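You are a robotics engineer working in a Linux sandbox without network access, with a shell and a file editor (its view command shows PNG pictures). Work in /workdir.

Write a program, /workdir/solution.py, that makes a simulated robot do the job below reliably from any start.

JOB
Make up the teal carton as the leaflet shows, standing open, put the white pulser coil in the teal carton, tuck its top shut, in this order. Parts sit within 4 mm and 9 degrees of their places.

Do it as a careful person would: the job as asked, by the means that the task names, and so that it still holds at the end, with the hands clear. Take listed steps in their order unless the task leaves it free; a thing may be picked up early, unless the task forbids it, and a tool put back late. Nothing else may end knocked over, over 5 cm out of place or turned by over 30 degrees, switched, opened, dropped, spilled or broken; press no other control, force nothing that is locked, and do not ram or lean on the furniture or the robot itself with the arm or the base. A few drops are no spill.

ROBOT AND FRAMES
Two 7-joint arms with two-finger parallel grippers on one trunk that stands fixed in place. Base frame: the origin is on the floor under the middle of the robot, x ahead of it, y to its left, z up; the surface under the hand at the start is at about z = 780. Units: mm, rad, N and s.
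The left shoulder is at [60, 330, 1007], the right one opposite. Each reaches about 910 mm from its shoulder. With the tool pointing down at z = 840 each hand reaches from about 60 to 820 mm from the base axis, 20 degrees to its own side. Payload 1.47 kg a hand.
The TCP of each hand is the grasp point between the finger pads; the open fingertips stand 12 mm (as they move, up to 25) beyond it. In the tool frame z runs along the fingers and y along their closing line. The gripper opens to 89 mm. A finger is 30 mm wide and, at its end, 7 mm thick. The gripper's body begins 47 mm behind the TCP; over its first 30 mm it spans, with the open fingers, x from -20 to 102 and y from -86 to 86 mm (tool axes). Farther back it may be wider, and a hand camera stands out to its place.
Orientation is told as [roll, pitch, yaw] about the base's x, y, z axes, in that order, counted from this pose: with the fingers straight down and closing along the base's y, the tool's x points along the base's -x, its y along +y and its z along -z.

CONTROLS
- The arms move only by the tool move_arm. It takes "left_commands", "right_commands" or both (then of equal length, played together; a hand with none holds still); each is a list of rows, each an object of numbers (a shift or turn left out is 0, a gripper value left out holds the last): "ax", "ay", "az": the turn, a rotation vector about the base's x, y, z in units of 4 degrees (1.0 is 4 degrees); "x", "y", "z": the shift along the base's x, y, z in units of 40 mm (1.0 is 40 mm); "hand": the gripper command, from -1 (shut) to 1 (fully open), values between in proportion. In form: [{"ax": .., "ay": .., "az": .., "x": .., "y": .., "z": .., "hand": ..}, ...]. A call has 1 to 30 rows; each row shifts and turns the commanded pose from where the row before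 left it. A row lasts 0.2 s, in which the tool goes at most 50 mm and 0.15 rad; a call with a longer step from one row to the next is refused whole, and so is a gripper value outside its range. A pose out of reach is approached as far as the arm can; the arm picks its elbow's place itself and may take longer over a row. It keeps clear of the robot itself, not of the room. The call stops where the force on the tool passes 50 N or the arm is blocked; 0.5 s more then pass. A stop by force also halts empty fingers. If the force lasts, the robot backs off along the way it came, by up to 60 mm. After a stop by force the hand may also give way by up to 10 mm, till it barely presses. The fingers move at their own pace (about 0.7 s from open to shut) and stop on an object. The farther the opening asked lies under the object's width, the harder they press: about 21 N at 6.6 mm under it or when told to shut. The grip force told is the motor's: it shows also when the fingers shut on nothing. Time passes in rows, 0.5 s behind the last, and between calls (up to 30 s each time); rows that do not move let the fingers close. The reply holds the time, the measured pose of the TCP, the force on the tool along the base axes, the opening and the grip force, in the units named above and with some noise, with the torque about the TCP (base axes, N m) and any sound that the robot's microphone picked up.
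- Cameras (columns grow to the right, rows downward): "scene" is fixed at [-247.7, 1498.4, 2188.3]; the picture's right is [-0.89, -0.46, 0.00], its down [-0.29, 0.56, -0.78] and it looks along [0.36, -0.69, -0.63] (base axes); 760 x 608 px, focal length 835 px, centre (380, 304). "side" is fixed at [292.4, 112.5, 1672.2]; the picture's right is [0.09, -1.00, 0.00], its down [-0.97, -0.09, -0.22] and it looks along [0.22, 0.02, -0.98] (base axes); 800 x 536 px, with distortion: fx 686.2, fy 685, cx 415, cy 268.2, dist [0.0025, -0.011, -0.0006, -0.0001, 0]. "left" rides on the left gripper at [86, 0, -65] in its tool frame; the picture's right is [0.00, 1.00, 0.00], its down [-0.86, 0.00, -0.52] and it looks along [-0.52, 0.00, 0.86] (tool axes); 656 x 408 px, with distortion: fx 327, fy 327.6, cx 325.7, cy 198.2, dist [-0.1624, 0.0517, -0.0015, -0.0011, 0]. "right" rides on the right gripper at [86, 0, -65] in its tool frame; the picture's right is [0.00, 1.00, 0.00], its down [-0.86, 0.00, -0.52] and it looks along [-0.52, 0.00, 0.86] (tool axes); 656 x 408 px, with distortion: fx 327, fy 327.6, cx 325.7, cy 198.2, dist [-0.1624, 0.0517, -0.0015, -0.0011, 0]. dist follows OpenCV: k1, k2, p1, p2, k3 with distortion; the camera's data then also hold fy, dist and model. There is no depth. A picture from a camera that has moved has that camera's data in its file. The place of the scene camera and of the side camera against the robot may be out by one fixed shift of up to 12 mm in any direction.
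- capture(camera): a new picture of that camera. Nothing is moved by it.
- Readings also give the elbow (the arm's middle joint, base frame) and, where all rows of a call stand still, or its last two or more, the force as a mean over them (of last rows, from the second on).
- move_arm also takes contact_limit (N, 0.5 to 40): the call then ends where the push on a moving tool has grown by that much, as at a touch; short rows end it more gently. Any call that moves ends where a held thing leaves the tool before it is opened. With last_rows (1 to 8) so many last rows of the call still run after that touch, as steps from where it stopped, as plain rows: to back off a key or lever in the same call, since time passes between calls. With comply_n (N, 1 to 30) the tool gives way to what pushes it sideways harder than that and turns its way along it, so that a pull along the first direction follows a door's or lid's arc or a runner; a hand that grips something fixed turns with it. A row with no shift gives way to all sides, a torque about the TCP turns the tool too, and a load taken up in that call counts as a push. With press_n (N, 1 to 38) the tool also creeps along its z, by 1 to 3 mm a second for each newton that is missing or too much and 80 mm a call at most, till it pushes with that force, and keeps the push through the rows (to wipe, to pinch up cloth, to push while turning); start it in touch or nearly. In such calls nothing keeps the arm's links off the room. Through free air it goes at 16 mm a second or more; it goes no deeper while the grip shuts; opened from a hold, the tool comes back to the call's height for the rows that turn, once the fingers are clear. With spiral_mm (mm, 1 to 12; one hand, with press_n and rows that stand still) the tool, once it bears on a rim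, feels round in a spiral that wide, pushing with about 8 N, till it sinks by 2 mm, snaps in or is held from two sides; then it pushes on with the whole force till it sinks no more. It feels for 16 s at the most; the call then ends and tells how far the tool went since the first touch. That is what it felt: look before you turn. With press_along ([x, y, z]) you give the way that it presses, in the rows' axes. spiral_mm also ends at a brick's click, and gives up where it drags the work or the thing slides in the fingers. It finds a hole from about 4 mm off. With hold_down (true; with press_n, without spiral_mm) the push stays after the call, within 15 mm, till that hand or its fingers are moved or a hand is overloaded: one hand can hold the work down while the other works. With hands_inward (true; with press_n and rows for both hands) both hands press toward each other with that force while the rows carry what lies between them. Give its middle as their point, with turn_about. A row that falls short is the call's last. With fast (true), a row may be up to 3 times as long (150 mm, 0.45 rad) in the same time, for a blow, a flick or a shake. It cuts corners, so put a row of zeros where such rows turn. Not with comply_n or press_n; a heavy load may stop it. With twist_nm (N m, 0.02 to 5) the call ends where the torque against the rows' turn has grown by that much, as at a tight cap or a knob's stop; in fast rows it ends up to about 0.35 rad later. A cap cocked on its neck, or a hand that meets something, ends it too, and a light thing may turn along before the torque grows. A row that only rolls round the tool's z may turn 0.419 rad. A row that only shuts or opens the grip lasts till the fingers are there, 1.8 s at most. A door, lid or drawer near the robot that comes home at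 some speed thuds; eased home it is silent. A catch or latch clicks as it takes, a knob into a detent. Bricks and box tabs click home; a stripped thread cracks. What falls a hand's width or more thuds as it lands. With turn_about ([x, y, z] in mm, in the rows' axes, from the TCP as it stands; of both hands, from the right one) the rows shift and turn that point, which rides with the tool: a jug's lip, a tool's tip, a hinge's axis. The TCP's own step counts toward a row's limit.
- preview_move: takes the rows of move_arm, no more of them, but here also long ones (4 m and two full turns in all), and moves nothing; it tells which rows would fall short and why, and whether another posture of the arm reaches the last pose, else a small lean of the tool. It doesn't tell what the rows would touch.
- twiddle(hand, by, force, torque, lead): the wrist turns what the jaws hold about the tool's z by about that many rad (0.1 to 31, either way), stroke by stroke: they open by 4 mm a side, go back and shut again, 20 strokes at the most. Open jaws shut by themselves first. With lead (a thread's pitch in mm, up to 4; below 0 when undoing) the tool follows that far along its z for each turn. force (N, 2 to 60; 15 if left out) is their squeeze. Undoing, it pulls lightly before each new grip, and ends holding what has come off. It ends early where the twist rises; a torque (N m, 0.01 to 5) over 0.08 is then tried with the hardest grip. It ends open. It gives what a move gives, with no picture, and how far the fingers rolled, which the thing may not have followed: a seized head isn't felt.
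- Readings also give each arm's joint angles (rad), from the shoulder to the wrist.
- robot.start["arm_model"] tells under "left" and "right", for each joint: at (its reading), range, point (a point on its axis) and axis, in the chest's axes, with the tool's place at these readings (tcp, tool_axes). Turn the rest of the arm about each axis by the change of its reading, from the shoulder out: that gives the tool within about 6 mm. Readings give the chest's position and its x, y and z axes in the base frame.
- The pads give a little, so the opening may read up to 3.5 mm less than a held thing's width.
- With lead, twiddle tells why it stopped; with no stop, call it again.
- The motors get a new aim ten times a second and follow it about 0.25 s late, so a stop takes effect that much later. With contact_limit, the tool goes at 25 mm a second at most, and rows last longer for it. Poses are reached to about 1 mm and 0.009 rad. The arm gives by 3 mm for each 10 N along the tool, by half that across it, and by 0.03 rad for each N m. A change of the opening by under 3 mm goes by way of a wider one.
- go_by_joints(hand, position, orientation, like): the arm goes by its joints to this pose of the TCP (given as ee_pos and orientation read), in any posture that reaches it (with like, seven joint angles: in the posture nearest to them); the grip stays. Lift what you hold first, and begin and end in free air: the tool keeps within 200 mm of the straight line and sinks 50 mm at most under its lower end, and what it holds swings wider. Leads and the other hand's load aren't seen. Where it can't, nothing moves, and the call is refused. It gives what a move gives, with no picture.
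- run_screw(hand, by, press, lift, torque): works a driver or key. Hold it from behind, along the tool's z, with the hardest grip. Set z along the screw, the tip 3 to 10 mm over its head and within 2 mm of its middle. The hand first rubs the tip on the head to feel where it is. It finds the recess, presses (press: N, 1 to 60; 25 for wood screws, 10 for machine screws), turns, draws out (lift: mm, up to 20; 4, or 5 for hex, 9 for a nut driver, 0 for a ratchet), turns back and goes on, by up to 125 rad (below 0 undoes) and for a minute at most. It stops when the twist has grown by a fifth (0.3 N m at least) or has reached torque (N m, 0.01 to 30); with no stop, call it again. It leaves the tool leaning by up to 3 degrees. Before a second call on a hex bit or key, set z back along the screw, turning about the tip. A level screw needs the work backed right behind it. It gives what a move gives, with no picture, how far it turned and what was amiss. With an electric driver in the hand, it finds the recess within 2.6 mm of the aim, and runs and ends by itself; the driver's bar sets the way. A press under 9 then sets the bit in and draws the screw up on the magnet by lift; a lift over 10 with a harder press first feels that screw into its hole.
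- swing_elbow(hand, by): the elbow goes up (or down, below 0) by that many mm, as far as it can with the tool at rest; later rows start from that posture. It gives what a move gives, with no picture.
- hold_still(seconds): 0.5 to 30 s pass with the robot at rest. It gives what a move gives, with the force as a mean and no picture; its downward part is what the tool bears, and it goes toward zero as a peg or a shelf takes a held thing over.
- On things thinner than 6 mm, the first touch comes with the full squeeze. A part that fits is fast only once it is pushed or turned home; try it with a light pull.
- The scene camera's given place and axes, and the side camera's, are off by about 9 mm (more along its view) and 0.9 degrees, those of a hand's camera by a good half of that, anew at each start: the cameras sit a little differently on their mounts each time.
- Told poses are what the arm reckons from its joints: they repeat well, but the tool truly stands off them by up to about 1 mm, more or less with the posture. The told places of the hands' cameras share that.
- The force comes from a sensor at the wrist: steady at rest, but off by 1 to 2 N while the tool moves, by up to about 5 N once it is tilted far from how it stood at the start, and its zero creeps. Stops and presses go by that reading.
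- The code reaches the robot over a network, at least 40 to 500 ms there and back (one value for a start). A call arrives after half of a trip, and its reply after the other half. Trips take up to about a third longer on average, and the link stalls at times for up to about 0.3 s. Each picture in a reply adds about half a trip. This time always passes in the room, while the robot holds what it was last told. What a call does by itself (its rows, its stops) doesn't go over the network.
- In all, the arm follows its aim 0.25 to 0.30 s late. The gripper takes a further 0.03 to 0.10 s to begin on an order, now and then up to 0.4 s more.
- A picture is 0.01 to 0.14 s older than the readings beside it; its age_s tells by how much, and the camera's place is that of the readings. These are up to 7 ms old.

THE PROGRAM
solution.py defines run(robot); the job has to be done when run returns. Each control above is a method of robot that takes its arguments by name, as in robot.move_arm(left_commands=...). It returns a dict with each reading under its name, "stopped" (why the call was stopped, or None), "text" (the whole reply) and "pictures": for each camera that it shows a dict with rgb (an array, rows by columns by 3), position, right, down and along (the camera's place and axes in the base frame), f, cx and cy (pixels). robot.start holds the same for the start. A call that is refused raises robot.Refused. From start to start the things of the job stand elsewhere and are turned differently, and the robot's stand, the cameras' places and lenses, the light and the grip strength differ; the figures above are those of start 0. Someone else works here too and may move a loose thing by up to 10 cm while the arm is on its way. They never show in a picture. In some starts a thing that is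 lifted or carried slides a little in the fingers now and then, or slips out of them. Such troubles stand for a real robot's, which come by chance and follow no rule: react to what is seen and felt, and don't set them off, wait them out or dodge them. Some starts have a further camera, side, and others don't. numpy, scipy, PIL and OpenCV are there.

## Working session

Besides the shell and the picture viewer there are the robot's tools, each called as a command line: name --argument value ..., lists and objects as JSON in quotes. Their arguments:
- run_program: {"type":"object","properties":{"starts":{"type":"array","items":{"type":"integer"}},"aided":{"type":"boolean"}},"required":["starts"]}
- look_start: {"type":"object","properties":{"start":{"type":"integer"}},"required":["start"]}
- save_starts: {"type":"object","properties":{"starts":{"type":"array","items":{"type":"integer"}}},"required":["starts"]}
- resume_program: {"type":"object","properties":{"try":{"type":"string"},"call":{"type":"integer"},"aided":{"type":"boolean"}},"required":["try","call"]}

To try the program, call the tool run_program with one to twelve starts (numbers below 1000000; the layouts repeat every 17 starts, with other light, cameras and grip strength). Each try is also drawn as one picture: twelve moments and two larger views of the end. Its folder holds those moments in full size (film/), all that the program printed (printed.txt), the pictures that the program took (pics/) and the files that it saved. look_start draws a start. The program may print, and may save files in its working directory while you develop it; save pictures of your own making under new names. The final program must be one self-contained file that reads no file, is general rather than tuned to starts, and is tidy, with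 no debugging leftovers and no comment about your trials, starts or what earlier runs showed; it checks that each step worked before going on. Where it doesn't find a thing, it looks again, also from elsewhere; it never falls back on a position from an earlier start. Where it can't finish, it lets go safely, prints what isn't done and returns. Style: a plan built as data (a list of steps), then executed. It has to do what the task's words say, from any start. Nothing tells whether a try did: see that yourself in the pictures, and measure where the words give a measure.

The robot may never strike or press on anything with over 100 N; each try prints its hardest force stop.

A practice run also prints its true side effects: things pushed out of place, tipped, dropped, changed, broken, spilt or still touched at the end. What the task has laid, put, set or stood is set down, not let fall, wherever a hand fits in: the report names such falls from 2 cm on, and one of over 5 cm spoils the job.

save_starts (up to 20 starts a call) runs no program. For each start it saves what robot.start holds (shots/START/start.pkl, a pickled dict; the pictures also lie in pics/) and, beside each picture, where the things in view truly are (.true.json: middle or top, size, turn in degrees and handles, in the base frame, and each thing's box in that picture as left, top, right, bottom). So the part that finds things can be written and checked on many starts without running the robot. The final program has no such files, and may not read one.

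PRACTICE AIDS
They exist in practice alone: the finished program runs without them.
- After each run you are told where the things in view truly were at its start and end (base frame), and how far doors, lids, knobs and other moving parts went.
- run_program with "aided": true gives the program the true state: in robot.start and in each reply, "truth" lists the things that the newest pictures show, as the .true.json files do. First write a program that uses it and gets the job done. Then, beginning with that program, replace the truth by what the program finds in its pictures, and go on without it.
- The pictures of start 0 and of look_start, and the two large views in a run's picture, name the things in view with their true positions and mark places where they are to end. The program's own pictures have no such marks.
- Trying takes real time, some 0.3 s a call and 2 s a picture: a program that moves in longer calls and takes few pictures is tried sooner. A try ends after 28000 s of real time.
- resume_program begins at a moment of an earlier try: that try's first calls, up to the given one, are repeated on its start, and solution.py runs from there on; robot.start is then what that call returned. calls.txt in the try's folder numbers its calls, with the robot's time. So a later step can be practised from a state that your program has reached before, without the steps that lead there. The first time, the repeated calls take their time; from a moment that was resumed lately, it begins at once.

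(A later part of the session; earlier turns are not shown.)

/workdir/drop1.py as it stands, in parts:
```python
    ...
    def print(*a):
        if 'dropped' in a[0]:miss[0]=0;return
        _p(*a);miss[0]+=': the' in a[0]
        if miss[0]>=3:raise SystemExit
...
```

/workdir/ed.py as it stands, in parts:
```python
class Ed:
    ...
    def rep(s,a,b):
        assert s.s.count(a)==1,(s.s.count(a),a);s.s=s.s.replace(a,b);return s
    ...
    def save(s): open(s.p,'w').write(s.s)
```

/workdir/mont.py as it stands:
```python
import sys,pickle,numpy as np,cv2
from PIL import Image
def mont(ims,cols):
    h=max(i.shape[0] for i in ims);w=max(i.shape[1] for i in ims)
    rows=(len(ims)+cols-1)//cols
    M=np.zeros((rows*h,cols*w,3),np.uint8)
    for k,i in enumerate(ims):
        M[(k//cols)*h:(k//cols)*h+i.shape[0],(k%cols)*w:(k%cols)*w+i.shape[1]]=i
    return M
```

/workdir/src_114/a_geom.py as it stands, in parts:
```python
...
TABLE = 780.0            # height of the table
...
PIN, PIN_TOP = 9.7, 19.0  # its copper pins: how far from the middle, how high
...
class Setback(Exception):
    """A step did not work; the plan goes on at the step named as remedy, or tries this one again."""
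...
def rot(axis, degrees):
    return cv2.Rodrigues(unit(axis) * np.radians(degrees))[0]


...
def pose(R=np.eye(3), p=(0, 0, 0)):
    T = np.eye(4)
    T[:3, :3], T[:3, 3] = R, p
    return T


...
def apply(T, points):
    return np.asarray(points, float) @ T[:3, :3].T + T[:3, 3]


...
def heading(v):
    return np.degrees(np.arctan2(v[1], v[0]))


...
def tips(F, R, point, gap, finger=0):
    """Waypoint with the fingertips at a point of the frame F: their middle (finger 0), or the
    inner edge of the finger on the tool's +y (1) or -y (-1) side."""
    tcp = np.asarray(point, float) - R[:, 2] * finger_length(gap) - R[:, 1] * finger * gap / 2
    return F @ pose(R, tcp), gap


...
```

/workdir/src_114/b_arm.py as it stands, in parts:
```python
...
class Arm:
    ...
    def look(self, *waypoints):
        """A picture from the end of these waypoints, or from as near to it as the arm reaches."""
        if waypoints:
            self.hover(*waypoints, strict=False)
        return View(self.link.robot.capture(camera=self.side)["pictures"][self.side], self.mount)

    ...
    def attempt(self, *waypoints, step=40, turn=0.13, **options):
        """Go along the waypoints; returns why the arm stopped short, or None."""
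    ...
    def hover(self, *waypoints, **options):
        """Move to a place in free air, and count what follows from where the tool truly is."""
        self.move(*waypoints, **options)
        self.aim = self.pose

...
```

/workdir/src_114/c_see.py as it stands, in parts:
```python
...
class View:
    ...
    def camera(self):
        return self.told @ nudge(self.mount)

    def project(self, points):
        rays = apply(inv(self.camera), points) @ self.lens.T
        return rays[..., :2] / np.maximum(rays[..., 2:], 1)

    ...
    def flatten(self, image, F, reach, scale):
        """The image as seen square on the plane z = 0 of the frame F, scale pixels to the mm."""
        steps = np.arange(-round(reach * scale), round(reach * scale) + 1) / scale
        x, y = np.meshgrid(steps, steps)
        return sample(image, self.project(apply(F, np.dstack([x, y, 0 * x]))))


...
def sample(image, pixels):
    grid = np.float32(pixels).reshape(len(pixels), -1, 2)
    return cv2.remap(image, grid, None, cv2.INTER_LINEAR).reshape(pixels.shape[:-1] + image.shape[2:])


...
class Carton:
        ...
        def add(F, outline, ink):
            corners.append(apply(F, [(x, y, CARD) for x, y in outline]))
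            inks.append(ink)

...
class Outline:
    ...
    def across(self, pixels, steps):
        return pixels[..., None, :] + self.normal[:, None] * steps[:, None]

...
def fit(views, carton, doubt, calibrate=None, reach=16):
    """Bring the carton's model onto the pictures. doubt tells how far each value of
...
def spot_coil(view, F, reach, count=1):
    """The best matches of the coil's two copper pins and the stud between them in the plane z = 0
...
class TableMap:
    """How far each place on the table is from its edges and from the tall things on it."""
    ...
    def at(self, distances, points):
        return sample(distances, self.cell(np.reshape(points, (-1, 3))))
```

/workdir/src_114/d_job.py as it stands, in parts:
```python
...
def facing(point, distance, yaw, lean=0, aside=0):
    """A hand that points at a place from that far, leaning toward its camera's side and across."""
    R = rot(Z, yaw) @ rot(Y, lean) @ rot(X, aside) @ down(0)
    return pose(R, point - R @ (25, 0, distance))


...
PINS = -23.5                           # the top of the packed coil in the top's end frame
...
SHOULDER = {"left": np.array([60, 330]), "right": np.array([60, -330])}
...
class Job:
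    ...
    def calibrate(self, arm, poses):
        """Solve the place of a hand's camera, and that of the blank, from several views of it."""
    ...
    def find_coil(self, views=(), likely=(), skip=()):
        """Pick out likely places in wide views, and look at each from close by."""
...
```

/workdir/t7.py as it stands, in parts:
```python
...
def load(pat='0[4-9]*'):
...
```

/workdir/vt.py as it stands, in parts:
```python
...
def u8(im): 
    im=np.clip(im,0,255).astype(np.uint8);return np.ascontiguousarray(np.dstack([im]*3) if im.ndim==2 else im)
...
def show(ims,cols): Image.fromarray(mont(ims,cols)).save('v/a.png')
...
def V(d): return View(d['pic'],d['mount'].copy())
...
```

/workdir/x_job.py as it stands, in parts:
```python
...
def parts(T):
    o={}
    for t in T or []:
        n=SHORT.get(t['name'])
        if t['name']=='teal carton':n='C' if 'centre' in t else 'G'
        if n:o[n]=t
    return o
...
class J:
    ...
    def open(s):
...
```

```bash
cd /workdir && cat > t60.py <<'EOF'
from vt import *
import collections
runs=sorted(glob.glob('runs/09[0-5]_*')+glob.glob('runs/106_*')+glob.glob('runs/11[24]_*'))
out=[]
for r in runs:
    fs=sorted(glob.glob(r+'/d_*_survey.pkl'))
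    if len(fs)<6:continue
    ds=[pickle.load(open(f,'rb')) for f in fs[:9]]
    cs=[parts(d['truth']).get('coil') for d in ds if d['truth']];cs=[c for c in cs if c]
    if not cs:continue
    c=np.array(cs[-1]['centre'][:2]);line=r[5:]+' '
    for i,d in enumerate(ds):
        d['mount']=ds[3]['mount'];v=V(d)
        if i<5:
            m=spot_coil(v,pose(p=(550,0,TABLE+PIN_TOP)),330,12)
            t=[s for s,F in m if np.linalg.norm(F[:2,3]-c)<10];f=[s for s,F in m if np.linalg.norm(F[:2,3]-c)>=25]
            line+=f" {t[0] if t else 0:.2f}({sum(x>.06 for x in f)},{sum(x>.03 for x in f)})"
        else:
            eye=v.camera[:3,3];T=d['right'];p=apply(T,[25,0,135])
            if abs(p[2]-TABLE-PIN_TOP)>10:line+=' W';continue
            s,F=spot_coil(v,pose(p=p),30)[0];line+=f" {'T' if np.linalg.norm(F[:2,3]-c)<8 else 'f'}{s:.2f}"
    line+=' | pick'
    for f in sorted(glob.glob(r+'/d_*_pick_coil.pkl'))[:4]:
        d=pickle.load(open(f,'rb'));cc=parts(d['truth']).get('coil')
        if cc:line+=' %.2f'%spot_coil(V(d),pose(p=[*cc['centre'][:2],TABLE+PIN_TOP]),30)[0][0]
    line+=' | in'
    for f in sorted(glob.glob(r+'/d_*_put_coil.pkl'))[1:2]:
        d=pickle.load(open(f,'rb'));cc=parts(d['truth']).get('coil')
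        if cc:line+=' %.2f'%spot_coil(V(d),pose(p=[*cc['centre'][:2],TABLE+PIN_TOP+2]),14)[0][0]
    print(line,flush=True)
EOF
timeout 550 python3 t60.py
```

```text
093_start14  0.00(2,12) 0.34(0,11) 0.31(2,11) 0.31(1,11) 0.16(0,11) T0.45 | pick | in
093_start43  0.00(1,8) 0.00(1,6) 0.00(2,12) 0.21(1,11) 0.34(0,6) T0.48 | pick | in
093_start51  0.07(0,10) 0.32(1,11) 0.00(2,8) 0.14(5,11) 0.22(0,11) T0.40 | pick | in
095_start52  0.00(1,12) 0.44(0,7) 0.34(1,11) 0.36(0,11) 0.32(0,6) T0.39 | pick | in
095_start53  0.00(0,10) 0.00(0,5) 0.00(0,7) 0.27(0,11) 0.00(0,7) T0.38 | pick 0.33 0.31 | in 0.30
095_start54  0.00(3,12) 0.21(1,11) 0.17(0,11) 0.30(4,11) 0.15(2,11) T0.41 | pick 0.56 0.30 | in 0.30
095_start55  0.15(0,3) 0.37(0,5) 0.36(2,7) 0.12(5,11) 0.12(0,11) T0.39 | pick 0.15 0.16 | in 0.29
095_start56  0.08(0,11) 0.35(0,7) 0.33(2,11) 0.06(0,11) 0.27(0,5) T0.29 | pick 0.52 0.30 | in 0.10
095_start57  0.00(2,8) 0.36(0,6) 0.27(0,5) 0.30(2,11) 0.32(0,7) T0.43 | pick 0.56 0.44 | in 0.29
106_start66  0.00(2,12) 0.18(1,6) 0.18(9,11) 0.27(2,11) 0.17(2,8) T0.38 | pick 0.48 0.32 | in 0.31
106_start67  0.00(1,11) 0.22(0,11) 0.10(2,10) 0.30(0,11) 0.00(0,7) T0.37 | pick 0.32 0.34 | in 0.31
106_start68  0.04(0,7) 0.33(1,10) 0.05(1,8) 0.15(5,11) 0.22(1,11) T0.44 | pick 0.59 0.64 | in 0.30
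106_start69  0.00(2,11) 0.34(0,11) 0.33(1,11) 0.37(0,11) 0.19(0,11) f0.02 T0.47 | pick 0.56 0.66 | in 0.31
106_start70  0.00(1,12) 0.00(0,3) 0.00(1,8) 0.36(0,11) 0.00(0,2) T0.40 | pick 0.39 0.31 | in 0.28
106_start71  0.00(1,9) 0.24(1,7) 0.12(1,4) 0.34(0,11) 0.17(0,5) T0.42 | pick 0.61 0.31 | in 0.30
106_start72  0.22(0,2) 0.37(0,6) 0.42(3,6) 0.21(1,11) 0.17(0,8) T0.36 | pick 0.19 0.21 | in 0.30
106_start73  0.07(3,11) 0.43(0,11) 0.47(3,11) 0.08(1,11) 0.42(0,11) T0.32 | pick 0.61 0.33 | in 0.28
112_start74  0.00(2,8) 0.21(0,9) 0.16(0,5) 0.19(2,11) 0.26(1,10) T0.37 | pick 0.47 0.31 | in 0.30
112_start75  0.00(3,12) 0.36(3,11) 0.16(1,11) 0.28(3,11) 0.37(1,11) T0.40 | pick 0.29 0.32 | in 0.27
112_start76  0.00(3,10) 0.28(0,7) 0.22(2,8) 0.00(0,6) 0.00(0,5) W W W T0.43 | pick 0.33 0.37 | in 0.28
112_start77  0.00(0,12) 0.00(2,12) 0.00(2,12) 0.17(1,11) 0.32(0,11) T0.39 | pick 0.30 0.31 | in 0.28
112_start78  0.00(1,9) 0.06(0,5) 0.32(1,11) 0.15(0,11) 0.28(0,4) T0.38 | pick 0.57 0.31 | in 0.31
112_start79  0.00(2,12) 0.18(1,11) 0.26(5,11) 0.28(4,11) 0.32(1,11) T0.52 | pick 0.63 0.58 | in 0.31
112_start80  0.40(2,11) 0.25(0,11) 0.00(1,11) 0.27(1,11) 0.27(0,11) T0.37 | pick 0.52 0.42 0.50 0.41 | in 0.29
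112_start81  0.00(1,12) 0.27(0,11) 0.35(2,11) 0.34(0,11) 0.38(0,11) T0.37 | pick 0.15 0.16 | in 0.30
114_start82  0.00(1,12) 0.23(0,11) 0.21(3,11) 0.29(1,11) 0.11(0,11) f0.02 f0.01 T0.43 | pick 0.57 0.62 | in 0.30
114_start83  0.00(4,12) 0.21(2,11) 0.22(4,11) 0.31(2,11) 0.12(1,8) T0.40 | pick 0.52 0.32 | in 0.33
114_start84  0.00(1,12) 0.26(1,10) 0.20(2,8) 0.23(0,11) 0.00(0,6) T0.42 | pick 0.32 0.33 | in 0.30
114_start85  0.00(0,5) 0.33(2,7) 0.12(1,7) 0.07(2,11) 0.24(0,8) T0.42 | pick 0.41 0.56 | in 0.28
114_start86  0.00(0,12) 0.34(0,6) 0.33(1,11) 0.36(0,9) 0.23(0,11) T0.43 | pick 0.60 0.64 | in 0.30
114_start87  0.00(0,8) 0.00(0,6) 0.00(1,9) 0.27(0,11) 0.17(0,6) T0.35 | pick 0.35 0.30 | in 0.29
114_start88  0.00(2,12) 0.27(1,11) 0.21(1,11) 0.34(1,11) 0.22(0,11) T0.43 | pick 0.60 0.31 | in 0.30
114_start89  0.17(0,2) 0.20(0,3) 0.33(1,8) 0.00(2,11) 0.05(0,8) W W W W | pick 0.14 0.16 | in 0.31
```

```bash
cd /workdir && python3 - <<'EOF'
import json
for n in (0,4,13):
    for t in json.load(open(f'shots/{n}/pics/000_scene.true.json'))['things']:
        print(n,{k:v for k,v in t.items() if k not in('box','handles','parts')}.__str__()[:200])
    print()
EOF
python3 t27.py 2>&1 | tail -3; cat t27.py; ls runs/095_start56 | grep put_coil
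```

```text
0 {'name': 'white pulser coil', 'centre': [490.0, 47.0, 790.0], 'size': [38.0, 24.0, 20.0], 'yaw': -53.0, 'tilt': 0, 'foot_top_z': [780.0, 800.0]}
0 {'name': 'teal carton', 'top': [603.0, 192.0, 819.0], 'size': [42.0, 42.0], 'yaw': -167.0}
0 {'name': 'back box flap', 'centre': [565.0, -144.0, 915.0], 'moves': 'turns', 'axis': [1.0, 0.0, 0.0], 'pivot': [565.0, -157.0, 881.0], 'now': -18.0, 'shut_open': [90.0, -18.0]}
0 {'name': 'left box flap', 'centre': [456.0, -230.0, 912.0], 'moves': 'turns', 'axis': [0.0, 1.0, 0.0], 'pivot': [469.0, -230.0, 878.0], 'now': -18.0, 'shut_open': [90.0, -18.0]}
0 {'name': 'sealed carton', 'centre': [495.0, -183.0, 850.0], 'size': [45.0, 45.0, 45.0], 'yaw': 0.0, 'tilt': 0, 'foot_top_z': [828.0, 873.0]}
0 {'name': 'sealed carton', 'centre': [542.0, -183.0, 850.0], 'size': [45.0, 45.0, 45.0], 'yaw': 0.0, 'tilt': 0, 'foot_top_z': [828.0, 873.0]}
0 {'name': 'sealed carton', 'centre': [495.0, -230.0, 850.0], 'size': [45.0, 45.0, 45.0], 'yaw': 0.0, 'tilt': 0, 'foot_top_z': [828.0, 873.0]}
0 {'name': 'sealed carton', 'centre': [588.0, -183.0, 850.0], 'size': [45.0, 45.0, 45.0], 'yaw': 0.0, 'tilt': 0, 'foot_top_z': [828.0, 873.0]}
0 {'name': 'top tuck', 'centre': [540.0, 272.0, 802.0], 'moves': 'turns', 'axis': [-0.97, -0.23, 0.0], 'pivot': [541.0, 266.0, 801.0], 'now': 0.0, 'shut_open': [90.0, 0.0]}
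0 {'name': 'sealed carton', 'centre': [542.0, -230.0, 850.0], 'size': [45.0, 45.0, 45.0], 'yaw': 0.0, 'tilt': 0, 'foot_top_z': [828.0, 873.0]}
0 {'name': 'top lid', 'centre': [546.0, 245.0, 802.0], 'moves': 'turns', 'axis': [-0.97, -0.23, 0.0], 'pivot': [551.0, 224.0, 801.0], 'now': 0.0, 'shut_open': [90.0, 0.0]}
0 {'name': 'carton panel', 'centre': [556.0, 202.0, 802.0], 'moves': 'turns', 'axis': [0.23, -0.97, 0.0], 'pivot': [540.0, 175.0, 801.0], 'now': 6.0, 'shut_open': [0.0, 90.0]}
0 {'name': 'sealed carton', 'centre': [588.0, -230.0, 850.0], 'size': [45.0, 45.0, 45.0], 'yaw': 0.0, 'tilt': 0, 'foot_top_z': [828.0, 873.0]}
0 {'name': 'sealed carton', 'centre': [635.0, -183.0, 850.0], 'size': [45.0, 45.0, 45.0], 'yaw': 0.0, 'tilt': 0, 'foot_top_z': [828.0, 873.0]}
0 {'name': 'side panel', 'centre': [556.0, 202.0, 799.0], 'moves': 'turns', 'axis': [-0.23, 0.97, 0.0], 'pivot': [582.0, 185.0, 797.0], 'now': 6.0, 'shut_open': [0.0, 90.0]}
0 {'name': 'sealed carton', 'centre': [495.0, -276.0, 850.0], 'size': [45.0, 45.0, 45.0], 'yaw': 0.0, 'tilt': 0, 'foot_top_z': [828.0, 873.0]}

4 {'name': 'white pulser coil', 'centre': [533.0, 124.0, 790.0], 'size': [38.0, 24.0, 20.0], 'yaw': 102.0, 'tilt': 0, 'foot_top_z': [780.0, 800.0]}
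4 {'name': 'teal carton', 'top': [558.0, 196.0, 819.0], 'size': [42.0, 42.0], 'yaw': 175.0}
4 {'name': 'left box flap', 'centre': [456.0, -230.0, 912.0], 'moves': 'turns', 'axis': [0.0, 1.0, 0.0], 'pivot': [469.0, -230.0, 878.0], 'now': -18.0, 'shut_open': [90.0, -18.0]}
4 {'name': 'back box flap', 'centre': [565.0, -144.0, 915.0], 'moves': 'turns', 'axis': [1.0, 0.0, 0.0], 'pivot': [565.0, -157.0, 881.0], 'now': -18.0, 'shut_open': [90.0, -18.0]}
4 {'name': 'top tuck', 'centre': [523.0, 293.0, 802.0], 'moves': 'turns', 'axis': [-1.0, 0.09, 0.0], 'pivot': [523.0, 286.0, 801.0], 'now': 0.0, 'shut_open': [90.0, 0.0]}
4 {'name': 'top lid', 'centre': [521.0, 265.0, 802.0], 'moves': 'turns', 'axis': [-1.0, 0.09, 0.0], 'pivot': [519.0, 243.0, 801.0], 'now': 0.0, 'shut_open': [90.0, 0.0]}
4 {'name': 'sealed carton', 'centre': [495.0, -183.0, 850.0], 'size': [45.0, 45.0, 45.0], 'yaw': 0.0, 'tilt': 0, 'foot_top_z': [828.0, 873.0]}
4 {'name': 'carton panel', 'centre': [517.0, 221.0, 802.0], 'moves': 'turns', 'axis': [-0.09, -1.0, 0.0], 'pivot': [493.0, 200.0, 801.0], 'now': 6.0, 'shut_open': [0.0, 90.0]}
4 {'name': 'side panel', 'centre': [517.0, 221.0, 799.0], 'moves': 'turns', 'axis': [0.09, 1.0, 0.0], 'pivot': [536.0, 196.0, 797.0], 'now': 6.0, 'shut_open': [0.0, 90.0]}
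4 {'name': 'top far-side dust flap', 'centre': [562.0, 249.0, 800.0], 'moves': 'turns', 'axis': [-0.99, 0.09, 0.1], 'pivot': [562.0, 238.0, 799.0], 'now': 0.0, 'shut_open': [90.0, 0.0]}
4 {'name': 'sealed carton', 'centre': [542.0, -183.0, 850.0], 'size': [45.0, 45.0, 45.0], 'yaw': 0.0, 'tilt': 0, 'foot_top_z': [828.0, 873.0]}
4 {'name': 'sealed carton', 'centre': [495.0, -230.0, 850.0], 'size': [45.0, 45.0, 45.0], 'yaw': 0.0, 'tilt': 0, 'foot_top_z': [828.0, 873.0]}
4 {'name': 'carton panel', 'centre': [561.0, 217.0, 800.0], 'moves': 'turns', 'axis': [0.09, 1.0, 0.0], 'pivot': [580.0, 192.0, 797.0], 'now': 6.0, 'shut_open': [0.0, 90.0]}
4 {'name': 'bottom label-side dust flap', 'centre': [513.0, 189.0, 799.0], 'moves': 'turns', 'axis': [-0.99, 0.09, 0.1], 'pivot': [515.0, 199.0, 799.0], 'now': -0.0, 'shut_open': [90.0, 0.0]}
4 {'name': 'blank rest', 'centre': [541.0, 219.0, 789.0], 'size': [44.0, 86.0, 19.0], 'yaw': -95.0, 'tilt': 0, 'foot_top_z': [780.0, 799.0]}
4 {'name': 'sealed carton', 'centre': [542.0, -230.0, 850.0], 'size': [45.0, 45.0, 45.0], 'yaw': 0.0, 'tilt': 0, 'foot_top_z': [828.0, 873.0]}

13 {'name': 'white pulser coil', 'centre': [581.0, 37.0, 790.0], 'size': [38.0, 24.0, 20.0], 'yaw': -74.0, 'tilt': 0, 'foot_top_z': [780.0, 800.0]}
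13 {'name': 'teal carton', 'top': [557.0, 170.0, 819.0], 'size': [42.0, 42.0], 'yaw': 151.0}
13 {'name': 'back box flap', 'centre': [565.0, -244.0, 915.0], 'moves': 'turns', 'axis': [1.0, 0.0, 0.0], 'pivot': [565.0, -257.0, 881.0], 'now': -18.0, 'shut_open': [90.0, -18.0]}
13 {'name': 'sealed carton', 'centre': [495.0, -283.0, 850.0], 'size': [45.0, 45.0, 45.0], 'yaw': 0.0, 'tilt': 0, 'foot_top_z': [828.0, 873.0]}
13 {'name': 'sealed carton', 'centre': [542.0, -283.0, 850.0], 'size': [45.0, 45.0, 45.0], 'yaw': 0.0, 'tilt': 0, 'foot_top_z': [828.0, 873.0]}
13 {'name': 'left box flap', 'centre': [456.0, -330.0, 912.0], 'moves': 'turns', 'axis': [0.0, 1.0, 0.0], 'pivot': [469.0, -330.0, 878.0], 'now': -18.0, 'shut_open': [90.0, -18.0]}
13 {'name': 'sealed carton', 'centre': [588.0, -283.0, 850.0], 'size': [45.0, 45.0, 45.0], 'yaw': 0.0, 'tilt': 0, 'foot_top_z': [828.0, 873.0]}
13 {'name': 'sealed carton', 'centre': [635.0, -283.0, 850.0], 'size': [45.0, 45.0, 45.0], 'yaw': 0.0, 'tilt': 0, 'foot_top_z': [828.0, 873.0]}
13 {'name': 'carton panel', 'centre': [528.0, 209.0, 802.0], 'moves': 'turns', 'axis': [-0.48, -0.88, 0.0], 'pivot': [498.0, 199.0, 801.0], 'now': 6.0, 'shut_open': [0.0, 90.0]}
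13 {'name': 'bottom label-side dust flap', 'centre': [511.0, 181.0, 799.0], 'moves': 'turns', 'axis': [-0.87, 0.48, 0.1], 'pivot': [518.0, 190.0, 799.0], 'now': -0.0, 'shut_open': [90.0, 0.0]}
13 {'name': 'side panel', 'centre': [528.0, 209.0, 799.0], 'moves': 'turns', 'axis': [0.48, 0.88, 0.0], 'pivot': [536.0, 178.0, 797.0], 'now': 6.0, 'shut_open': [0.0, 90.0]}
13 {'name': 'sealed carton', 'centre': [495.0, -330.0, 850.0], 'size': [45.0, 45.0, 45.0], 'yaw': 0.0, 'tilt': 0, 'foot_top_z': [828.0, 873.0]}
13 {'name': 'top lid', 'centre': [549.0, 248.0, 802.0], 'moves': 'turns', 'axis': [-0.88, 0.48, 0.0], 'pivot': [539.0, 228.0, 801.0], 'now': 0.0, 'shut_open': [90.0, 0.0]}
13 {'name': 'sealed carton', 'centre': [542.0, -330.0, 850.0], 'size': [45.0, 45.0, 45.0], 'yaw': 0.0, 'tilt': 0, 'foot_top_z': [828.0, 873.0]}
13 {'name': 'top tuck', 'centre': [563.0, 272.0, 802.0], 'moves': 'turns', 'axis': [-0.88, 0.48, 0.0], 'pivot': [559.0, 266.0, 801.0], 'now': 0.0, 'shut_open': [90.0, 0.0]}
13 {'name': 'sealed carton', 'centre': [588.0, -330.0, 850.0], 'size': [45.0, 45.0, 45.0], 'yaw': 0.0, 'tilt': 0, 'foot_top_z': [828.0, 873.0]}

  File "/workdir/mont.py", line 4, in mont
    h=max(i.shape[0] for i in ims);w=max(i.shape[1] for i in ims)
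ValueError: max() iterable argument is empty
from vt import *
ims=[];half=int(os.environ.get('H',150));sc=float(os.environ.get('S',1.5))
for a in sys.argv[1:]:
    run,ns=a.split(':')
    for n in ns.split(','):
        d=pickle.load(open(glob.glob(f'runs/{run}*/d_{int(n):04d}_*.pkl')[0],'rb'));v=V(d);T=trueC(d['truth']) or C(d)
        m=np.clip(v.project(T.K[:3,3]+(0,0,15)).round().astype(int),0,np.array(v.size)-1);im=cv2.copyMakeBorder(u8(v.rgb),half,half,half,half,0)
        ims.append(label(cv2.resize(im[m[1]:m[1]+2*half,m[0]:m[0]+2*half],None,fx=sc,fy=sc,interpolation=cv2.INTER_CUBIC),f'{run[-2:]}:{n}'))
show(ims,min(len(ims),int(os.environ.get('C',3))))
d_0174_put_coil.pkl
d_0181_put_coil.pkl
d_0187_put_coil.pkl
state_0172_put_coil.pkl
state_0179_put_coil.pkl
```

```bash
cd /workdir && cat > t61.py <<'EOF'
from vt import *
for r in ('095_start55','106_start72','114_start89','112_start81','095_start56','106_start73','114_start85','106_start68'):
    fs=sorted(glob.glob(f'runs/{r}/d_*_survey.pkl')+glob.glob(f'runs/{r}/d_*_pick_coil.pkl')+glob.glob(f'runs/{r}/d_*_sight_blank.pkl'))
    ds=[pickle.load(open(f,'rb')) for f in fs]
    cs=[parts(d['truth']).get('coil') for d in ds if d['truth']];cs=[c for c in cs if c]
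    line=[];done=set()
    for f,d in zip(fs,ds):
        c=parts(d['truth']).get('coil')
        if not c:continue
        if d['side']=='right':d['mount']=ds[3]['mount']
        v=V(d);p=np.array([*c['centre'][:2],TABLE+PIN_TOP]);ray=p-v.camera[:3,3]
        key=tuple((ray/15).round())
        if key in done:continue
        done.add(key)
        s,F=spot_coil(v,pose(p=p),12)[0]
        top=sample(v.rgb,v.project((p+[0,0,-2])[None]+np.array([[5,5,0],[-5,-5,0],[5,-5,0],[-5,5,0]]))).mean()
        line.append(f"{d['side'][0]}({np.degrees(np.arctan2(ray[0],-ray[2])):.0f},{np.degrees(np.arctan2(ray[1],-ray[2])):.0f})d{np.linalg.norm(ray):.0f}:{s:.2f}/{top:.0f}")
    print(r,' '.join(line))
EOF
timeout 550 python3 t61.py
```

```text
095_start55 r(2,13)d188:0.17/194 r(2,-15)d236:0.43/220 r(31,-23)d245:0.41/170 r(11,28)d304:0.14/250 r(4,9)d259:0.13/234 r(1,0)d210:0.39/240 l(-2,-26)d212:0.00/0 l(-5,-49)d253:0.19/141 l(-2,-29)d219:0.37/192 r(8,-34)d147:0.15/196 r(13,-46)d117:0.16/161
106_start72 r(4,11)d169:0.25/191 r(2,-16)d214:0.47/206 r(31,-24)d223:0.54/194 r(13,31)d287:0.24/222 r(5,9)d237:0.18/202 r(1,3)d187:0.36/204 l(-2,-26)d212:0.00/0 l(-2,-27)d212:0.09/169 l(-6,-50)d253:0.09/149 l(-2,-30)d219:0.08/180 r(7,-36)d125:0.19/214 r(12,-51)d96:0.22/181
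114_start89 r(2,10)d183:0.20/255 r(3,-17)d233:0.25/256 r(32,-25)d242:0.40/253 r(11,29)d298:0.02/256 r(4,8)d252:0.06/255 r(4,44)d356:0.06/254 r(6,21)d276:0.03/253 r(1,13)d183:0.15/255 r(2,-15)d230:0.31/253 r(31,-23)d235:0.41/253 r(12,29)d298:0.02/255 r(3,7)d205:0.07/255 r(4,6)d204:0.09/255 r(4,9)d253:0.07/255 r(1,0)d202:0.22/255 l(-2,-26)d211:0.00/0 l(-3,-27)d213:0.51/196 l(-5,-50)d252:0.18/142 l(-3,-30)d219:0.14/192 r(9,-36)d142:0.15/254 r(14,-49)d113:0.17/255
112_start81 r(13,-5)d187:0.00/0 r(9,-28)d263:0.30/216 r(37,-38)d294:0.37/218 r(20,13)d286:0.37/236 r(13,-11)d265:0.43/232 r(-0,0)d209:0.37/215 l(10,-39)d250:0.00/0 l(9,-40)d250:0.00/0 l(-5,-57)d296:0.21/130 r(9,-36)d149:0.15/215 r(15,-49)d120:0.16/205
095_start56 r(-1,25)d202:0.09/204 r(-4,-6)d235:0.38/203 r(25,-18)d232:0.35/181 r(1,12)d273:0.07/230 r(-7,-11)d265:0.31/205 r(1,2)d214:0.29/187 l(-10,-20)d203:0.34/190 l(-11,-47)d237:0.08/144 l(-10,-24)d209:0.10/170 r(-29,-25)d151:0.52/136 r(-39,-34)d121:0.30/68
106_start73 r(-4,20)d191:0.07/176 r(-6,-9)d228:0.46/191 r(23,-20)d222:0.52/196 r(2,12)d264:0.08/212 r(-6,-12)d257:0.44/201 r(-0,2)d205:0.32/202 l(-10,-19)d206:0.51/175 l(-10,-21)d208:0.49/179 l(-11,-46)d238:0.37/157 l(-10,-23)d212:0.46/208 r(-29,-26)d143:0.61/119 r(-40,-36)d112:0.33/68
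114_start85 r(-21,-10)d197:0.00/0 r(-18,-30)d268:0.47/134 r(9,-39)d250:0.13/165 r(2,14)d266:0.09/203 r(-6,-9)d253:0.38/187 r(1,1)d204:0.42/192 l(-25,-40)d262:0.00/0 l(-25,-40)d266:0.02/22 l(-22,-57)d311:0.18/113 r(-23,29)d141:0.41/164 r(-32,40)d110:0.56/108
106_start68 r(-23,-4)d199:0.04/46 r(-21,-28)d276:0.46/129 r(8,-38)d255:0.07/174 r(1,14)d273:0.21/156 r(-7,-8)d262:0.36/168 r(-1,0)d213:0.44/187 l(-25,-39)d263:0.00/0 l(-25,-40)d265:0.01/25 l(-22,-57)d311:0.11/122 l(-24,-42)d271:0.03/25 r(-23,31)d152:0.59/157 r(-33,43)d121:0.64/122
```

```bash
cd /workdir && python3 - <<'EOF'
from ed import Ed
Ed('d_job').rep('''        """Solve the place of a hand's camera, and that of the blank, from several views of it."""''',
'''        """Solve the place of a hand's camera, and that of the blank, from several views of it; returns these."""''').rep(
'''        self.carton = fit(views, blank, (2, 2, 2, 1, 1, 1, 1, 3), reach=4)[0]
''','''        self.carton = fit(views, blank, (2, 2, 2, 1, 1, 1, 1, 3), reach=4)[0]
        return views
''').rep('''        self.calibrate(arm, poses)
        self.rest''','''        near = self.calibrate(arm, poses)
        self.rest''').rep('''        self.find_coil(views)
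''','''        self.find_coil(views + near)
''').rep('''        arm, seen = self.right, list(skip)
''','''        seen = list(skip)
''').rep('''                    toward = heading(place[:2] - SHOULDER["right"])
                    score, F = spot_coil(arm.look(facing(place, 135, toward, -18)), pose(p=place), 30)[0]
                    if score > 0.14:
                        self.coil = F
                        return
        raise Setback("the coil is not in sight")
''','''                    if self.sight_coil(place):
                        return
        raise Setback("the coil is not in sight")

    def sight_coil(self, place):
        """Tells whether the coil stands near a place."""
        toward = heading(place[:2] - SHOULDER["right"])
        for aside in (0, -20, 20):     # glare may hide its pins from one side
            view = self.right.look(facing(place, 160, toward, -18, aside))
            score, F = spot_coil(view, pose(p=place), 30)[0]
            if score > 0.14:
                self.coil = F
                return True
        return False
''').rep('''            onto = pose(rot(Z, yaw / 2), np.clip(0.65 * place, -4.5, 4.5)) @ pose(across())
            arm.hover(tips(E, onto[:3, :3], onto[:3, 3] + 55 * Z, 0))
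            for z, step in ((PINS + 5, 8), (PINS - 6, 1)):
                arm.attempt(tips(E, onto[:3, :3], onto[:3, 3] + z * Z, 0), step=step, contact_limit=2)
''','''            R, over = rot(Z, yaw / 2) @ across(), np.clip(0.65 * place, -4.5, 4.5)
            arm.hover(tips(E, R, over + 55 * Z, 0))
            for z, step in ((PINS + 5, 8), (PINS - 6, 1)):
                arm.attempt(tips(E, R, over + z * Z, 0), step=step, contact_limit=2)
''').rep('''        self.E = self.E @ pose(rot(X, -max(turn[0] + off[2] / 2, 0)))   # if it leans toward the left hand's camera
''','''        toward_camera = max(turn[0] + off[2] / 2, 0)   # the right hand leans away by as much
        self.E = self.E @ pose(rot(X, -toward_camera))
''').save()
EOF
awk 'length>116{print FILENAME": "FNR": "length}' src/[a-e]_*.py; cat src/a_geom.py; ./mk.py STOP=survey
```

```text
"""Make up a reverse tuck end carton, put the pulser coil in and tuck the top shut.

The left hand opens the flat blank and holds the carton, the right hand works its flaps.

Carton frame: origin in the middle, x toward the front (the panel with the bottom lid),
y toward the top, z toward the side that the left hand comes from.
End frame: origin in the middle of an opening, z out of it, x from the lid's hinge toward
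the side where the tuck goes in, y away from the left hand.
Units: mm, degrees and N.
"""
import re
from collections import Counter, namedtuple
from contextlib import suppress
from dataclasses import dataclass, replace
from itertools import chain, islice, product

import cv2
import numpy as np
from scipy.spatial import ConvexHull
from scipy.spatial.transform import Rotation

TABLE = 780.0            # height of the table
SIDE = 44.0              # the carton is a cube
HALF = SIDE / 2
LID, TUCK, FLAP = 43.0, 13.3, 21.4
CARD = 0.3               # half the thickness of the card
REST, BLOCK = 16.5, 23.0  # the blank lies this high on its rest; the middle of the rest's block
COIL_WIDE = 24.0         # width of the coil's white block
PIN, PIN_TOP = 9.7, 19.0  # its copper pins: how far from the middle, how high
OPEN = 88.8              # widest opening of a gripper
BEVEL = 1.2              # of the fingertips' corners
MOUNT_DOUBT = (3, 3, 8, 0.4, 0.4, 0.4)   # how far a hand camera may sit off its told place
PLAIN, TEAL, NAVY = range(3)             # the inks on the carton
X, Y, Z = np.eye(3)


class Setback(Exception):
    """A step did not work; the plan goes on at the step named as remedy, or tries this one again."""

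    def __init__(self, what, remedy=None):
        super().__init__(what)
        self.remedy = remedy


# ---------------------------------------------------------------- geometry

def unit(v):
    v = np.asarray(v, float)
    return v / np.linalg.norm(v)


def rot(axis, degrees):
    return cv2.Rodrigues(unit(axis) * np.radians(degrees))[0]


def rotvec(R):
    return Rotation.from_matrix(R).as_rotvec()


def pose(R=np.eye(3), p=(0, 0, 0)):
    T = np.eye(4)
    T[:3, :3], T[:3, 3] = R, p
    return T


def frame(z, x):
    z = unit(z)
    x = unit(x - z * (x @ z))
    return np.column_stack([x, np.cross(z, x), z])


def inv(T):
    return pose(T[:3, :3].T, -T[:3, :3].T @ T[:3, 3])


def apply(T, points):
    return np.asarray(points, float) @ T[:3, :3].T + T[:3, 3]


def shift(T, by):
    return pose(T[:3, :3], T[:3, 3] + by)


def nudge(change):
    """The motion given by a shift and a rotation vector in degrees."""
    return pose(cv2.Rodrigues(np.radians(change[3:6]))[0], change[:3])


def about(point, axis, degrees):
    """The motion that turns things about a line."""
    R = rot(axis, degrees)
    return pose(R, point - R @ point)


def heading(v):
    return np.degrees(np.arctan2(v[1], v[0]))


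def wrap(angle, period=360.0):
    return (angle + period / 2) % period - period / 2


def down(yaw):
    """Fingers straight down, the camera on the side that yaw points to."""
    return frame(-Z, rot(Z, yaw) @ X)


def level(K):
    """The frame on the table under a lying carton, with y toward its top."""
    return pose(rot(Z, heading(K[:3, 1]) - 90), [*K[:2, 3], TABLE])


def finger_length(gap):
    """How far the fingertips stand beyond the TCP; the fingers swing on parallel links."""
    return np.sqrt(55.0 ** 2 - (gap / 2 - 9) ** 2) - 30.04


def tips(F, R, point, gap, finger=0):
    """Waypoint with the fingertips at a point of the frame F: their middle (finger 0), or the
    inner edge of the finger on the tool's +y (1) or -y (-1) side."""
    tcp = np.asarray(point, float) - R[:, 2] * finger_length(gap) - R[:, 1] * finger * gap / 2
    return F @ pose(R, tcp), gap


BASE = pose()
ENDS = {"bottom": pose(frame(-Y, -X), -HALF * Y), "top": pose(frame(Y, X), HALF * Y)}
FOLDS = {"top": slice(7, 9), "bottom": slice(9, 11)}   # their places among a carton's changes
```

run_program --starts '[89,76,82]' --aided true

```text
start 89: the program ran to its end; ended at 62 s after 38 calls; force stops 0; side effects: none; picture: runs/115_start89/film.png
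truly, at the start (base frame, mm): white pulser coil middle [533.0, 124.0, 790.0], turned 102.0 degrees; teal carton top [558.0, 196.0, 819.0], turned 175.0 degrees; back box flap middle [565.0, -144.0, 915.0], turned to -18.0 degrees (shut 90.0, open -18.0); sealed carton middle [542.0, -183.0, 850.0], turned 0.0 degrees; left box flap middle [456.0, -230.0, 912.0], turned to -18.0 degrees (shut 90.0, open -18.0); sealed carton middle [495.0, -183.0, 850.0], turned 0.0 degrees; sealed carton middle [588.0, -183.0, 850.0], turned 0.0 degrees; sealed carton middle [635.0, -183.0, 850.0], turned 0.0 degrees; sealed carton middle [542.0, -230.0, 850.0], turned 0.0 degrees; right box flap middle [674.0, -230.0, 912.0], turned to -18.0 degrees (shut 90.0, open -18.0); sealed carton middle [495.0, -230.0, 850.0], turned 0.0 degrees; sealed carton middle [588.0, -230.0, 850.0], turned 0.0 degrees; bottom tuck middle [554.0, 145.0, 796.0], turned to -0.0 degrees (shut 90.0, open 0.0); sealed carton middle [635.0, -230.0, 850.0], turned 0.0 degrees; full outer box middle [565.0, -230.0, 830.0], turned 0.0 degrees; bottom lid middle [556.0, 172.0, 796.0], turned to -0.0 degrees (shut 90.0, open 0.0)
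truly, at the end (base frame, mm): white pulser coil middle [533.0, 124.0, 790.0], turned 102.0 degrees; teal carton top [558.0, 196.0, 819.0], turned 175.0 degrees; bottom tuck middle [554.0, 145.0, 796.0], turned to -0.0 degrees (shut 90.0, open 0.0); bottom label-side dust flap middle [513.0, 189.0, 799.0], turned to -0.0 degrees (shut 90.0, open 0.0); bottom lid middle [556.0, 172.0, 796.0], turned to -0.0 degrees (shut 90.0, open 0.0); bottom far-side dust flap middle [559.0, 184.0, 799.0], turned to 0.0 degrees (shut 90.0, open 0.0); carton panel middle [517.0, 221.0, 802.0], turned to 6.0 degrees (shut 0.0, open 90.0); side panel middle [517.0, 221.0, 799.0], turned to 6.0 degrees (shut 0.0, open 90.0); carton panel middle [561.0, 217.0, 800.0], turned to 6.0 degrees (shut 0.0, open 90.0); blank rest middle [541.0, 219.0, 789.0], turned -95.0 degrees; back box flap middle [565.0, -144.0, 915.0], turned to -18.0 degrees (shut 90.0, open -18.0); top far-side dust flap middle [562.0, 249.0, 800.0], turned to 0.0 degrees (shut 90.0, open 0.0); top lid middle [521.0, 265.0, 802.0], turned to 0.0 degrees (shut 90.0, open 0.0); top tuck middle [523.0, 293.0, 802.0], turned to 0.0 degrees (shut 90.0, open 0.0); carton leaflet middle [749.0, 135.0, 913.0], turned -90.0 degrees; sealed carton middle [495.0, -183.0, 850.0], turned 0.0 degrees
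truly, parts that move: back box flap turns from 90 (shut) to -18 (open) degrees: -18 at the start, -18 to -18 on the way, -18 at the end; left box flap turns from 90 (shut) to -18 (open) degrees: -18 at the start, -18 to -18 on the way, -18 at the end; right box flap turns from 90 (shut) to -18 (open) degrees: -18 at the start, -18 to -18 on the way, -18 at the end; bottom tuck turns from 90 (shut) to 0 (open) degrees: -0 at the start, -0 to -0 on the way, -0 at the end; bottom lid turns from 90 (shut) to 0 (open) degrees: -0 at the start, -0 to -0 on the way, -0 at the end; front box flap turns from 90 (shut) to -18 (open) degrees: -18 at the start, -18 to -18 on the way, -18 at the end; bottom label-side dust flap turns from 90 (shut) to 0 (open) degrees: -0 at the start, -0 to -0 on the way, -0 at the end; carton panel turns from 0 (shut) to 90 (open) degrees: 6 at the start, 6 to 6 on the way, 6 at the end
calls 38 t 62

start 76: the program ran to its end; ended at 39 s after 19 calls; force stops 0; side effects: none; picture: runs/115_start76/film.png
truly, at the start (base frame, mm): white pulser coil middle [598.0, -93.0, 790.0], turned -67.0 degrees; teal carton top [558.0, -6.0, 819.0], turned 156.0 degrees; carton panel middle [526.0, 31.0, 802.0], turned to 6.0 degrees (shut 0.0, open 90.0); top lid middle [544.0, 72.0, 802.0], turned to 0.0 degrees (shut 90.0, open 0.0); side panel middle [526.0, 31.0, 799.0], turned to 6.0 degrees (shut 0.0, open 90.0); bottom label-side dust flap middle [512.0, 2.0, 799.0], turned to -0.0 degrees (shut 90.0, open 0.0); top tuck middle [555.0, 97.0, 802.0], turned to 0.0 degrees (shut 90.0, open 0.0); back box flap middle [565.0, -344.0, 915.0], turned to -18.0 degrees (shut 90.0, open -18.0); left box flap middle [456.0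, -430.0, 912.0], turned to -18.0 degrees (shut 90.0, open -18.0); top far-side dust flap middle [578.0, 43.0, 800.0], turned to 0.0 degrees (shut 90.0, open 0.0); carton panel middle [566.0, 13.0, 800.0], turned to 6.0 degrees (shut 0.0, open 90.0); blank rest middle [549.0, 21.0, 789.0], turned -114.0 degrees; bottom far-side dust flap middle [554.0, -17.0, 799.0], turned to 0.0 degrees (shut 90.0, open 0.0); bottom lid middle [548.0, -28.0, 796.0], turned to -0.0 degrees (shut 90.0, open 0.0); sealed carton middle [495.0, -383.0, 850.0], turned 0.0 degrees; bottom tuck middle [537.0, -53.0, 796.0], turned to -0.0 degrees (shut 90.0, open 0.0)
truly, at the end (base frame, mm): white pulser coil middle [598.0, -93.0, 790.0], turned -67.0 degrees; teal carton top [558.0, -6.0, 819.0], turned 156.0 degrees; left box flap middle [456.0, -430.0, 912.0], turned to -18.0 degrees (shut 90.0, open -18.0); back box flap middle [565.0, -344.0, 915.0], turned to -18.0 degrees (shut 90.0, open -18.0); sealed carton middle [495.0, -383.0, 850.0], turned 0.0 degrees; sealed carton middle [495.0, -430.0, 850.0], turned 0.0 degrees; sealed carton middle [495.0, -476.0, 850.0], turned 0.0 degrees; front box flap middle [565.0, -516.0, 915.0], turned to -18.0 degrees (shut 90.0, open -18.0); sealed carton middle [542.0, -476.0, 850.0], turned 0.0 degrees; sealed carton middle [588.0, -430.0, 850.0], turned 0.0 degrees; full outer box middle [565.0, -430.0, 830.0], turned 0.0 degrees; right box flap middle [674.0, -430.0, 912.0], turned to -18.0 degrees (shut 90.0, open -18.0); sealed carton middle [588.0, -476.0, 850.0], turned 0.0 degrees; sealed carton middle [635.0, -430.0, 850.0], turned 0.0 degrees; sealed carton middle [635.0, -476.0, 850.0], turned 0.0 degrees; left box flap middle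 [721.0, -440.0, 912.0], turned to -18.0 degrees (shut 90.0, open -18.0)
truly, parts that move: carton panel turns from 0 (shut) to 90 (open) degrees: 6 at the start, 6 to 6 on the way, 6 at the end; top lid turns from 90 (shut) to 0 (open) degrees: 0 at the start, 0 to 0 on the way, 0 at the end; side panel turns from 0 (shut) to 90 (open) degrees: 6 at the start, 6 to 6 on the way, 6 at the end; bottom label-side dust flap turns from 90 (shut) to 0 (open) degrees: -0 at the start, -0 to -0 on the way, -0 at the end; top tuck turns from 90 (shut) to 0 (open) degrees: 0 at the start, 0 to 0 on the way, 0 at the end; back box flap turns from 90 (shut) to -18 (open) degrees: -18 at the start, -18 to -18 on the way, -18 at the end; left box flap turns from 90 (shut) to -18 (open) degrees: -18 at the start, -18 to -18 on the way, -18 at the end; top far-side dust flap turns from 90 (shut) to 0 (open) degrees: 0 at the start, 0 to 0 on the way, 0 at the end
1 survey: spot [485. 128.] 14 mount [4.9 0.2 3.8]
calls 19 t 38

start 82: the program ran to its end; ended at 59 s after 31 calls; force stops 0; side effects: none; picture: runs/115_start82/film.png
truly, at the start (base frame, mm): white pulser coil middle [573.0, -77.0, 790.0], turned 130.0 degrees; teal carton top [600.0, 33.0, 819.0], turned -166.0 degrees; back box flap middle [565.0, -344.0, 915.0], turned to -18.0 degrees (shut 90.0, open -18.0); left box flap middle [456.0, -430.0, 912.0], turned to -18.0 degrees (shut 90.0, open -18.0); sealed carton middle [495.0, -383.0, 850.0], turned 0.0 degrees; sealed carton middle [542.0, -383.0, 850.0], turned 0.0 degrees; top tuck middle [536.0, 113.0, 802.0], turned to 0.0 degrees (shut 90.0, open 0.0); sealed carton middle [495.0, -430.0, 850.0], turned 0.0 degrees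; top lid middle [542.0, 86.0, 802.0], turned to 0.0 degrees (shut 90.0, open 0.0); sealed carton middle [588.0, -383.0, 850.0], turned 0.0 degrees; sealed carton middle [542.0, -430.0, 850.0], turned 0.0 degrees; carton panel middle [553.0, 43.0, 802.0], turned to 6.0 degrees (shut 0.0, open 90.0); sealed carton middle [495.0, -476.0, 850.0], turned 0.0 degrees; top far-side dust flap middle [587.0, 84.0, 800.0], turned to 0.0 degrees (shut 90.0, open 0.0); sealed carton middle [635.0, -383.0, 850.0], turned 0.0 degrees; sealed carton middle [588.0, -430.0, 850.0], turned 0.0 degrees
truly, at the end (base frame, mm): white pulser coil middle [573.0, -77.0, 790.0], turned 130.0 degrees; teal carton top [600.0, 33.0, 819.0], turned -166.0 degrees; left box flap middle [456.0, -430.0, 912.0], turned to -18.0 degrees (shut 90.0, open -18.0); back box flap middle [565.0, -344.0, 915.0], turned to -18.0 degrees (shut 90.0, open -18.0); sealed carton middle [495.0, -383.0, 850.0], turned 0.0 degrees; sealed carton middle [495.0, -430.0, 850.0], turned 0.0 degrees; sealed carton middle [542.0, -383.0, 850.0], turned 0.0 degrees; sealed carton middle [542.0, -430.0, 850.0], turned 0.0 degrees; sealed carton middle [495.0, -476.0, 850.0], turned 0.0 degrees; sealed carton middle [588.0, -383.0, 850.0], turned 0.0 degrees; front box flap middle [565.0, -516.0, 915.0], turned to -18.0 degrees (shut 90.0, open -18.0); sealed carton middle [588.0, -430.0, 850.0], turned 0.0 degrees; sealed carton middle [635.0, -383.0, 850.0], turned 0.0 degrees; full outer box middle [565.0, -430.0, 830.0], turned 0.0 degrees; right box flap middle [674.0, -430.0, 912.0], turned to -18.0 degrees (shut 90.0, open -18.0); left box flap middle [721.0, -440.0, 912.0], turned to -18.0 degrees (shut 90.0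, open -18.0)
truly, parts that move: back box flap turns from 90 (shut) to -18 (open) degrees: -18 at the start, -18 to -18 on the way, -18 at the end; left box flap turns from 90 (shut) to -18 (open) degrees: -18 at the start, -18 to -18 on the way, -18 at the end; top tuck turns from 90 (shut) to 0 (open) degrees: 0 at the start, 0 to 0 on the way, 0 at the end; top lid turns from 90 (shut) to 0 (open) degrees: 0 at the start, 0 to 0 on the way, 0 at the end; carton panel turns from 0 (shut) to 90 (open) degrees: 6 at the start, 6 to 6 on the way, 6 at the end; top far-side dust flap turns from 90 (shut) to 0 (open) degrees: 0 at the start, 0 to 0 on the way, 0 at the end; front box flap turns from 90 (shut) to -18 (open) degrees: -18 at the start, -18 to -18 on the way, -18 at the end; right box flap turns from 90 (shut) to -18 (open) degrees: -18 at the start, -18 to -18 on the way, -18 at the end
1 survey: spot [485. -34.] 14 mount [-0.1  0.8  3.3]
calls 31 t 59
```

```bash
cd /workdir && cat > t62.py <<'EOF'
from vt import *
r=sys.argv[1]
fs=sorted(glob.glob(f'runs/{r}/d_*_survey.pkl'));ds=[pickle.load(open(f,'rb')) for f in fs]
c=[parts(d['truth']).get('coil') for d in ds];c=[x for x in c if x][0];p=np.array([*c['centre'][:2],TABLE+PIN_TOP])
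views=[]
for f,d in zip(fs,ds):
    d['mount']=ds[3]['mount'];v=V(d);views.append(v);ray=p-v.camera[:3,3]
    m=spot_coil(v,pose(p=(550,0,TABLE+PIN_TOP)),330,12)
    print(f[-17:-11],apply(d['right'],[25,0,160]).round(),f"({np.degrees(np.arctan2(ray[0],-ray[2])):.0f},{np.degrees(np.arctan2(ray[1],-ray[2])):.0f})",'%.2f'%spot_coil(v,pose(p=p),12)[0][0],[(round(float(s),2),*F[:2,3].astype(int).tolist()) for s,F in m if s>.06])
t=TableMap(views[3:5],np.array([540,200,800]));print(t.at(t.to_edge,p))
show([u8(t.to_edge*2),u8(views[3].flatten(views[3].rgb,t.F,450,.5)),u8(views[4].flatten(views[4].rgb,t.F,450,.5))],3)
EOF
python3 t62.py 115_start89; cat runs/115_start89/printed.txt
```

```text
d_0004 [556. 213. 788.] (2,10) 0.21 [(0.18, 533, 125)]
d_0006 [553. 245. 803.] (3,-17) 0.23 [(0.17, 534, 125)]
d_0008 [522. 252. 795.] (32,-25) 0.40 [(0.35, 534, 125), (0.08, 527, 156)]
d_0013 [509. -21. 831.] (11,29) 0.02 [(0.09, 461, -295), (0.08, 438, -263), (0.06, 525, 102)]
d_0015 [511. 147. 829.] (4,8) 0.07 []
d_0017 [523. 102. 798.] (5,7) 0.10 [(0.1, 491, -253), (0.08, 534, 125)]
d_0019 [526. 101. 800.] (17,-8) 0.31 [(0.24, 534, 125), (0.22, 708, -212)]
d_0021 [524. 102. 798.] (-9,21) 0.04 [(0.09, 533, -162)]
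d_0023 [526. 157. 798.] (4,-6) 0.18 [(0.15, 534, 125), (0.08, 516, -197)]
d_0025 [529. 154. 799.] (17,-21) 0.18 [(0.21, 709, -225), (0.14, 534, 125)]
d_0027 [524. 160. 800.] (-10,6) 0.14 [(0.1, 534, 125)]
d_0032 [509. -21. 831.] (11,29) 0.04 [(0.08, 437, -262)]
d_0034 [510. 148. 829.] (4,9) 0.06 []
d_0036 [ 540. -134.  832.] (4,44) 0.02 [(0.17, 439, -176), (0.17, 553, -183), (0.17, 500, -241), (0.16, 463, -243), (0.15, 526, -309), (0.15, 488, -183), (0.13, 566, -237), (0.12, 463, -304), (0.12, 593, -184), (0.11, 522, -177), (0.11, 552, -324), (0.1, 530, -243)]
d_0038 [513.   0. 832.] (6,21) 0.03 []
[86.1]
calls 38 t 62
```

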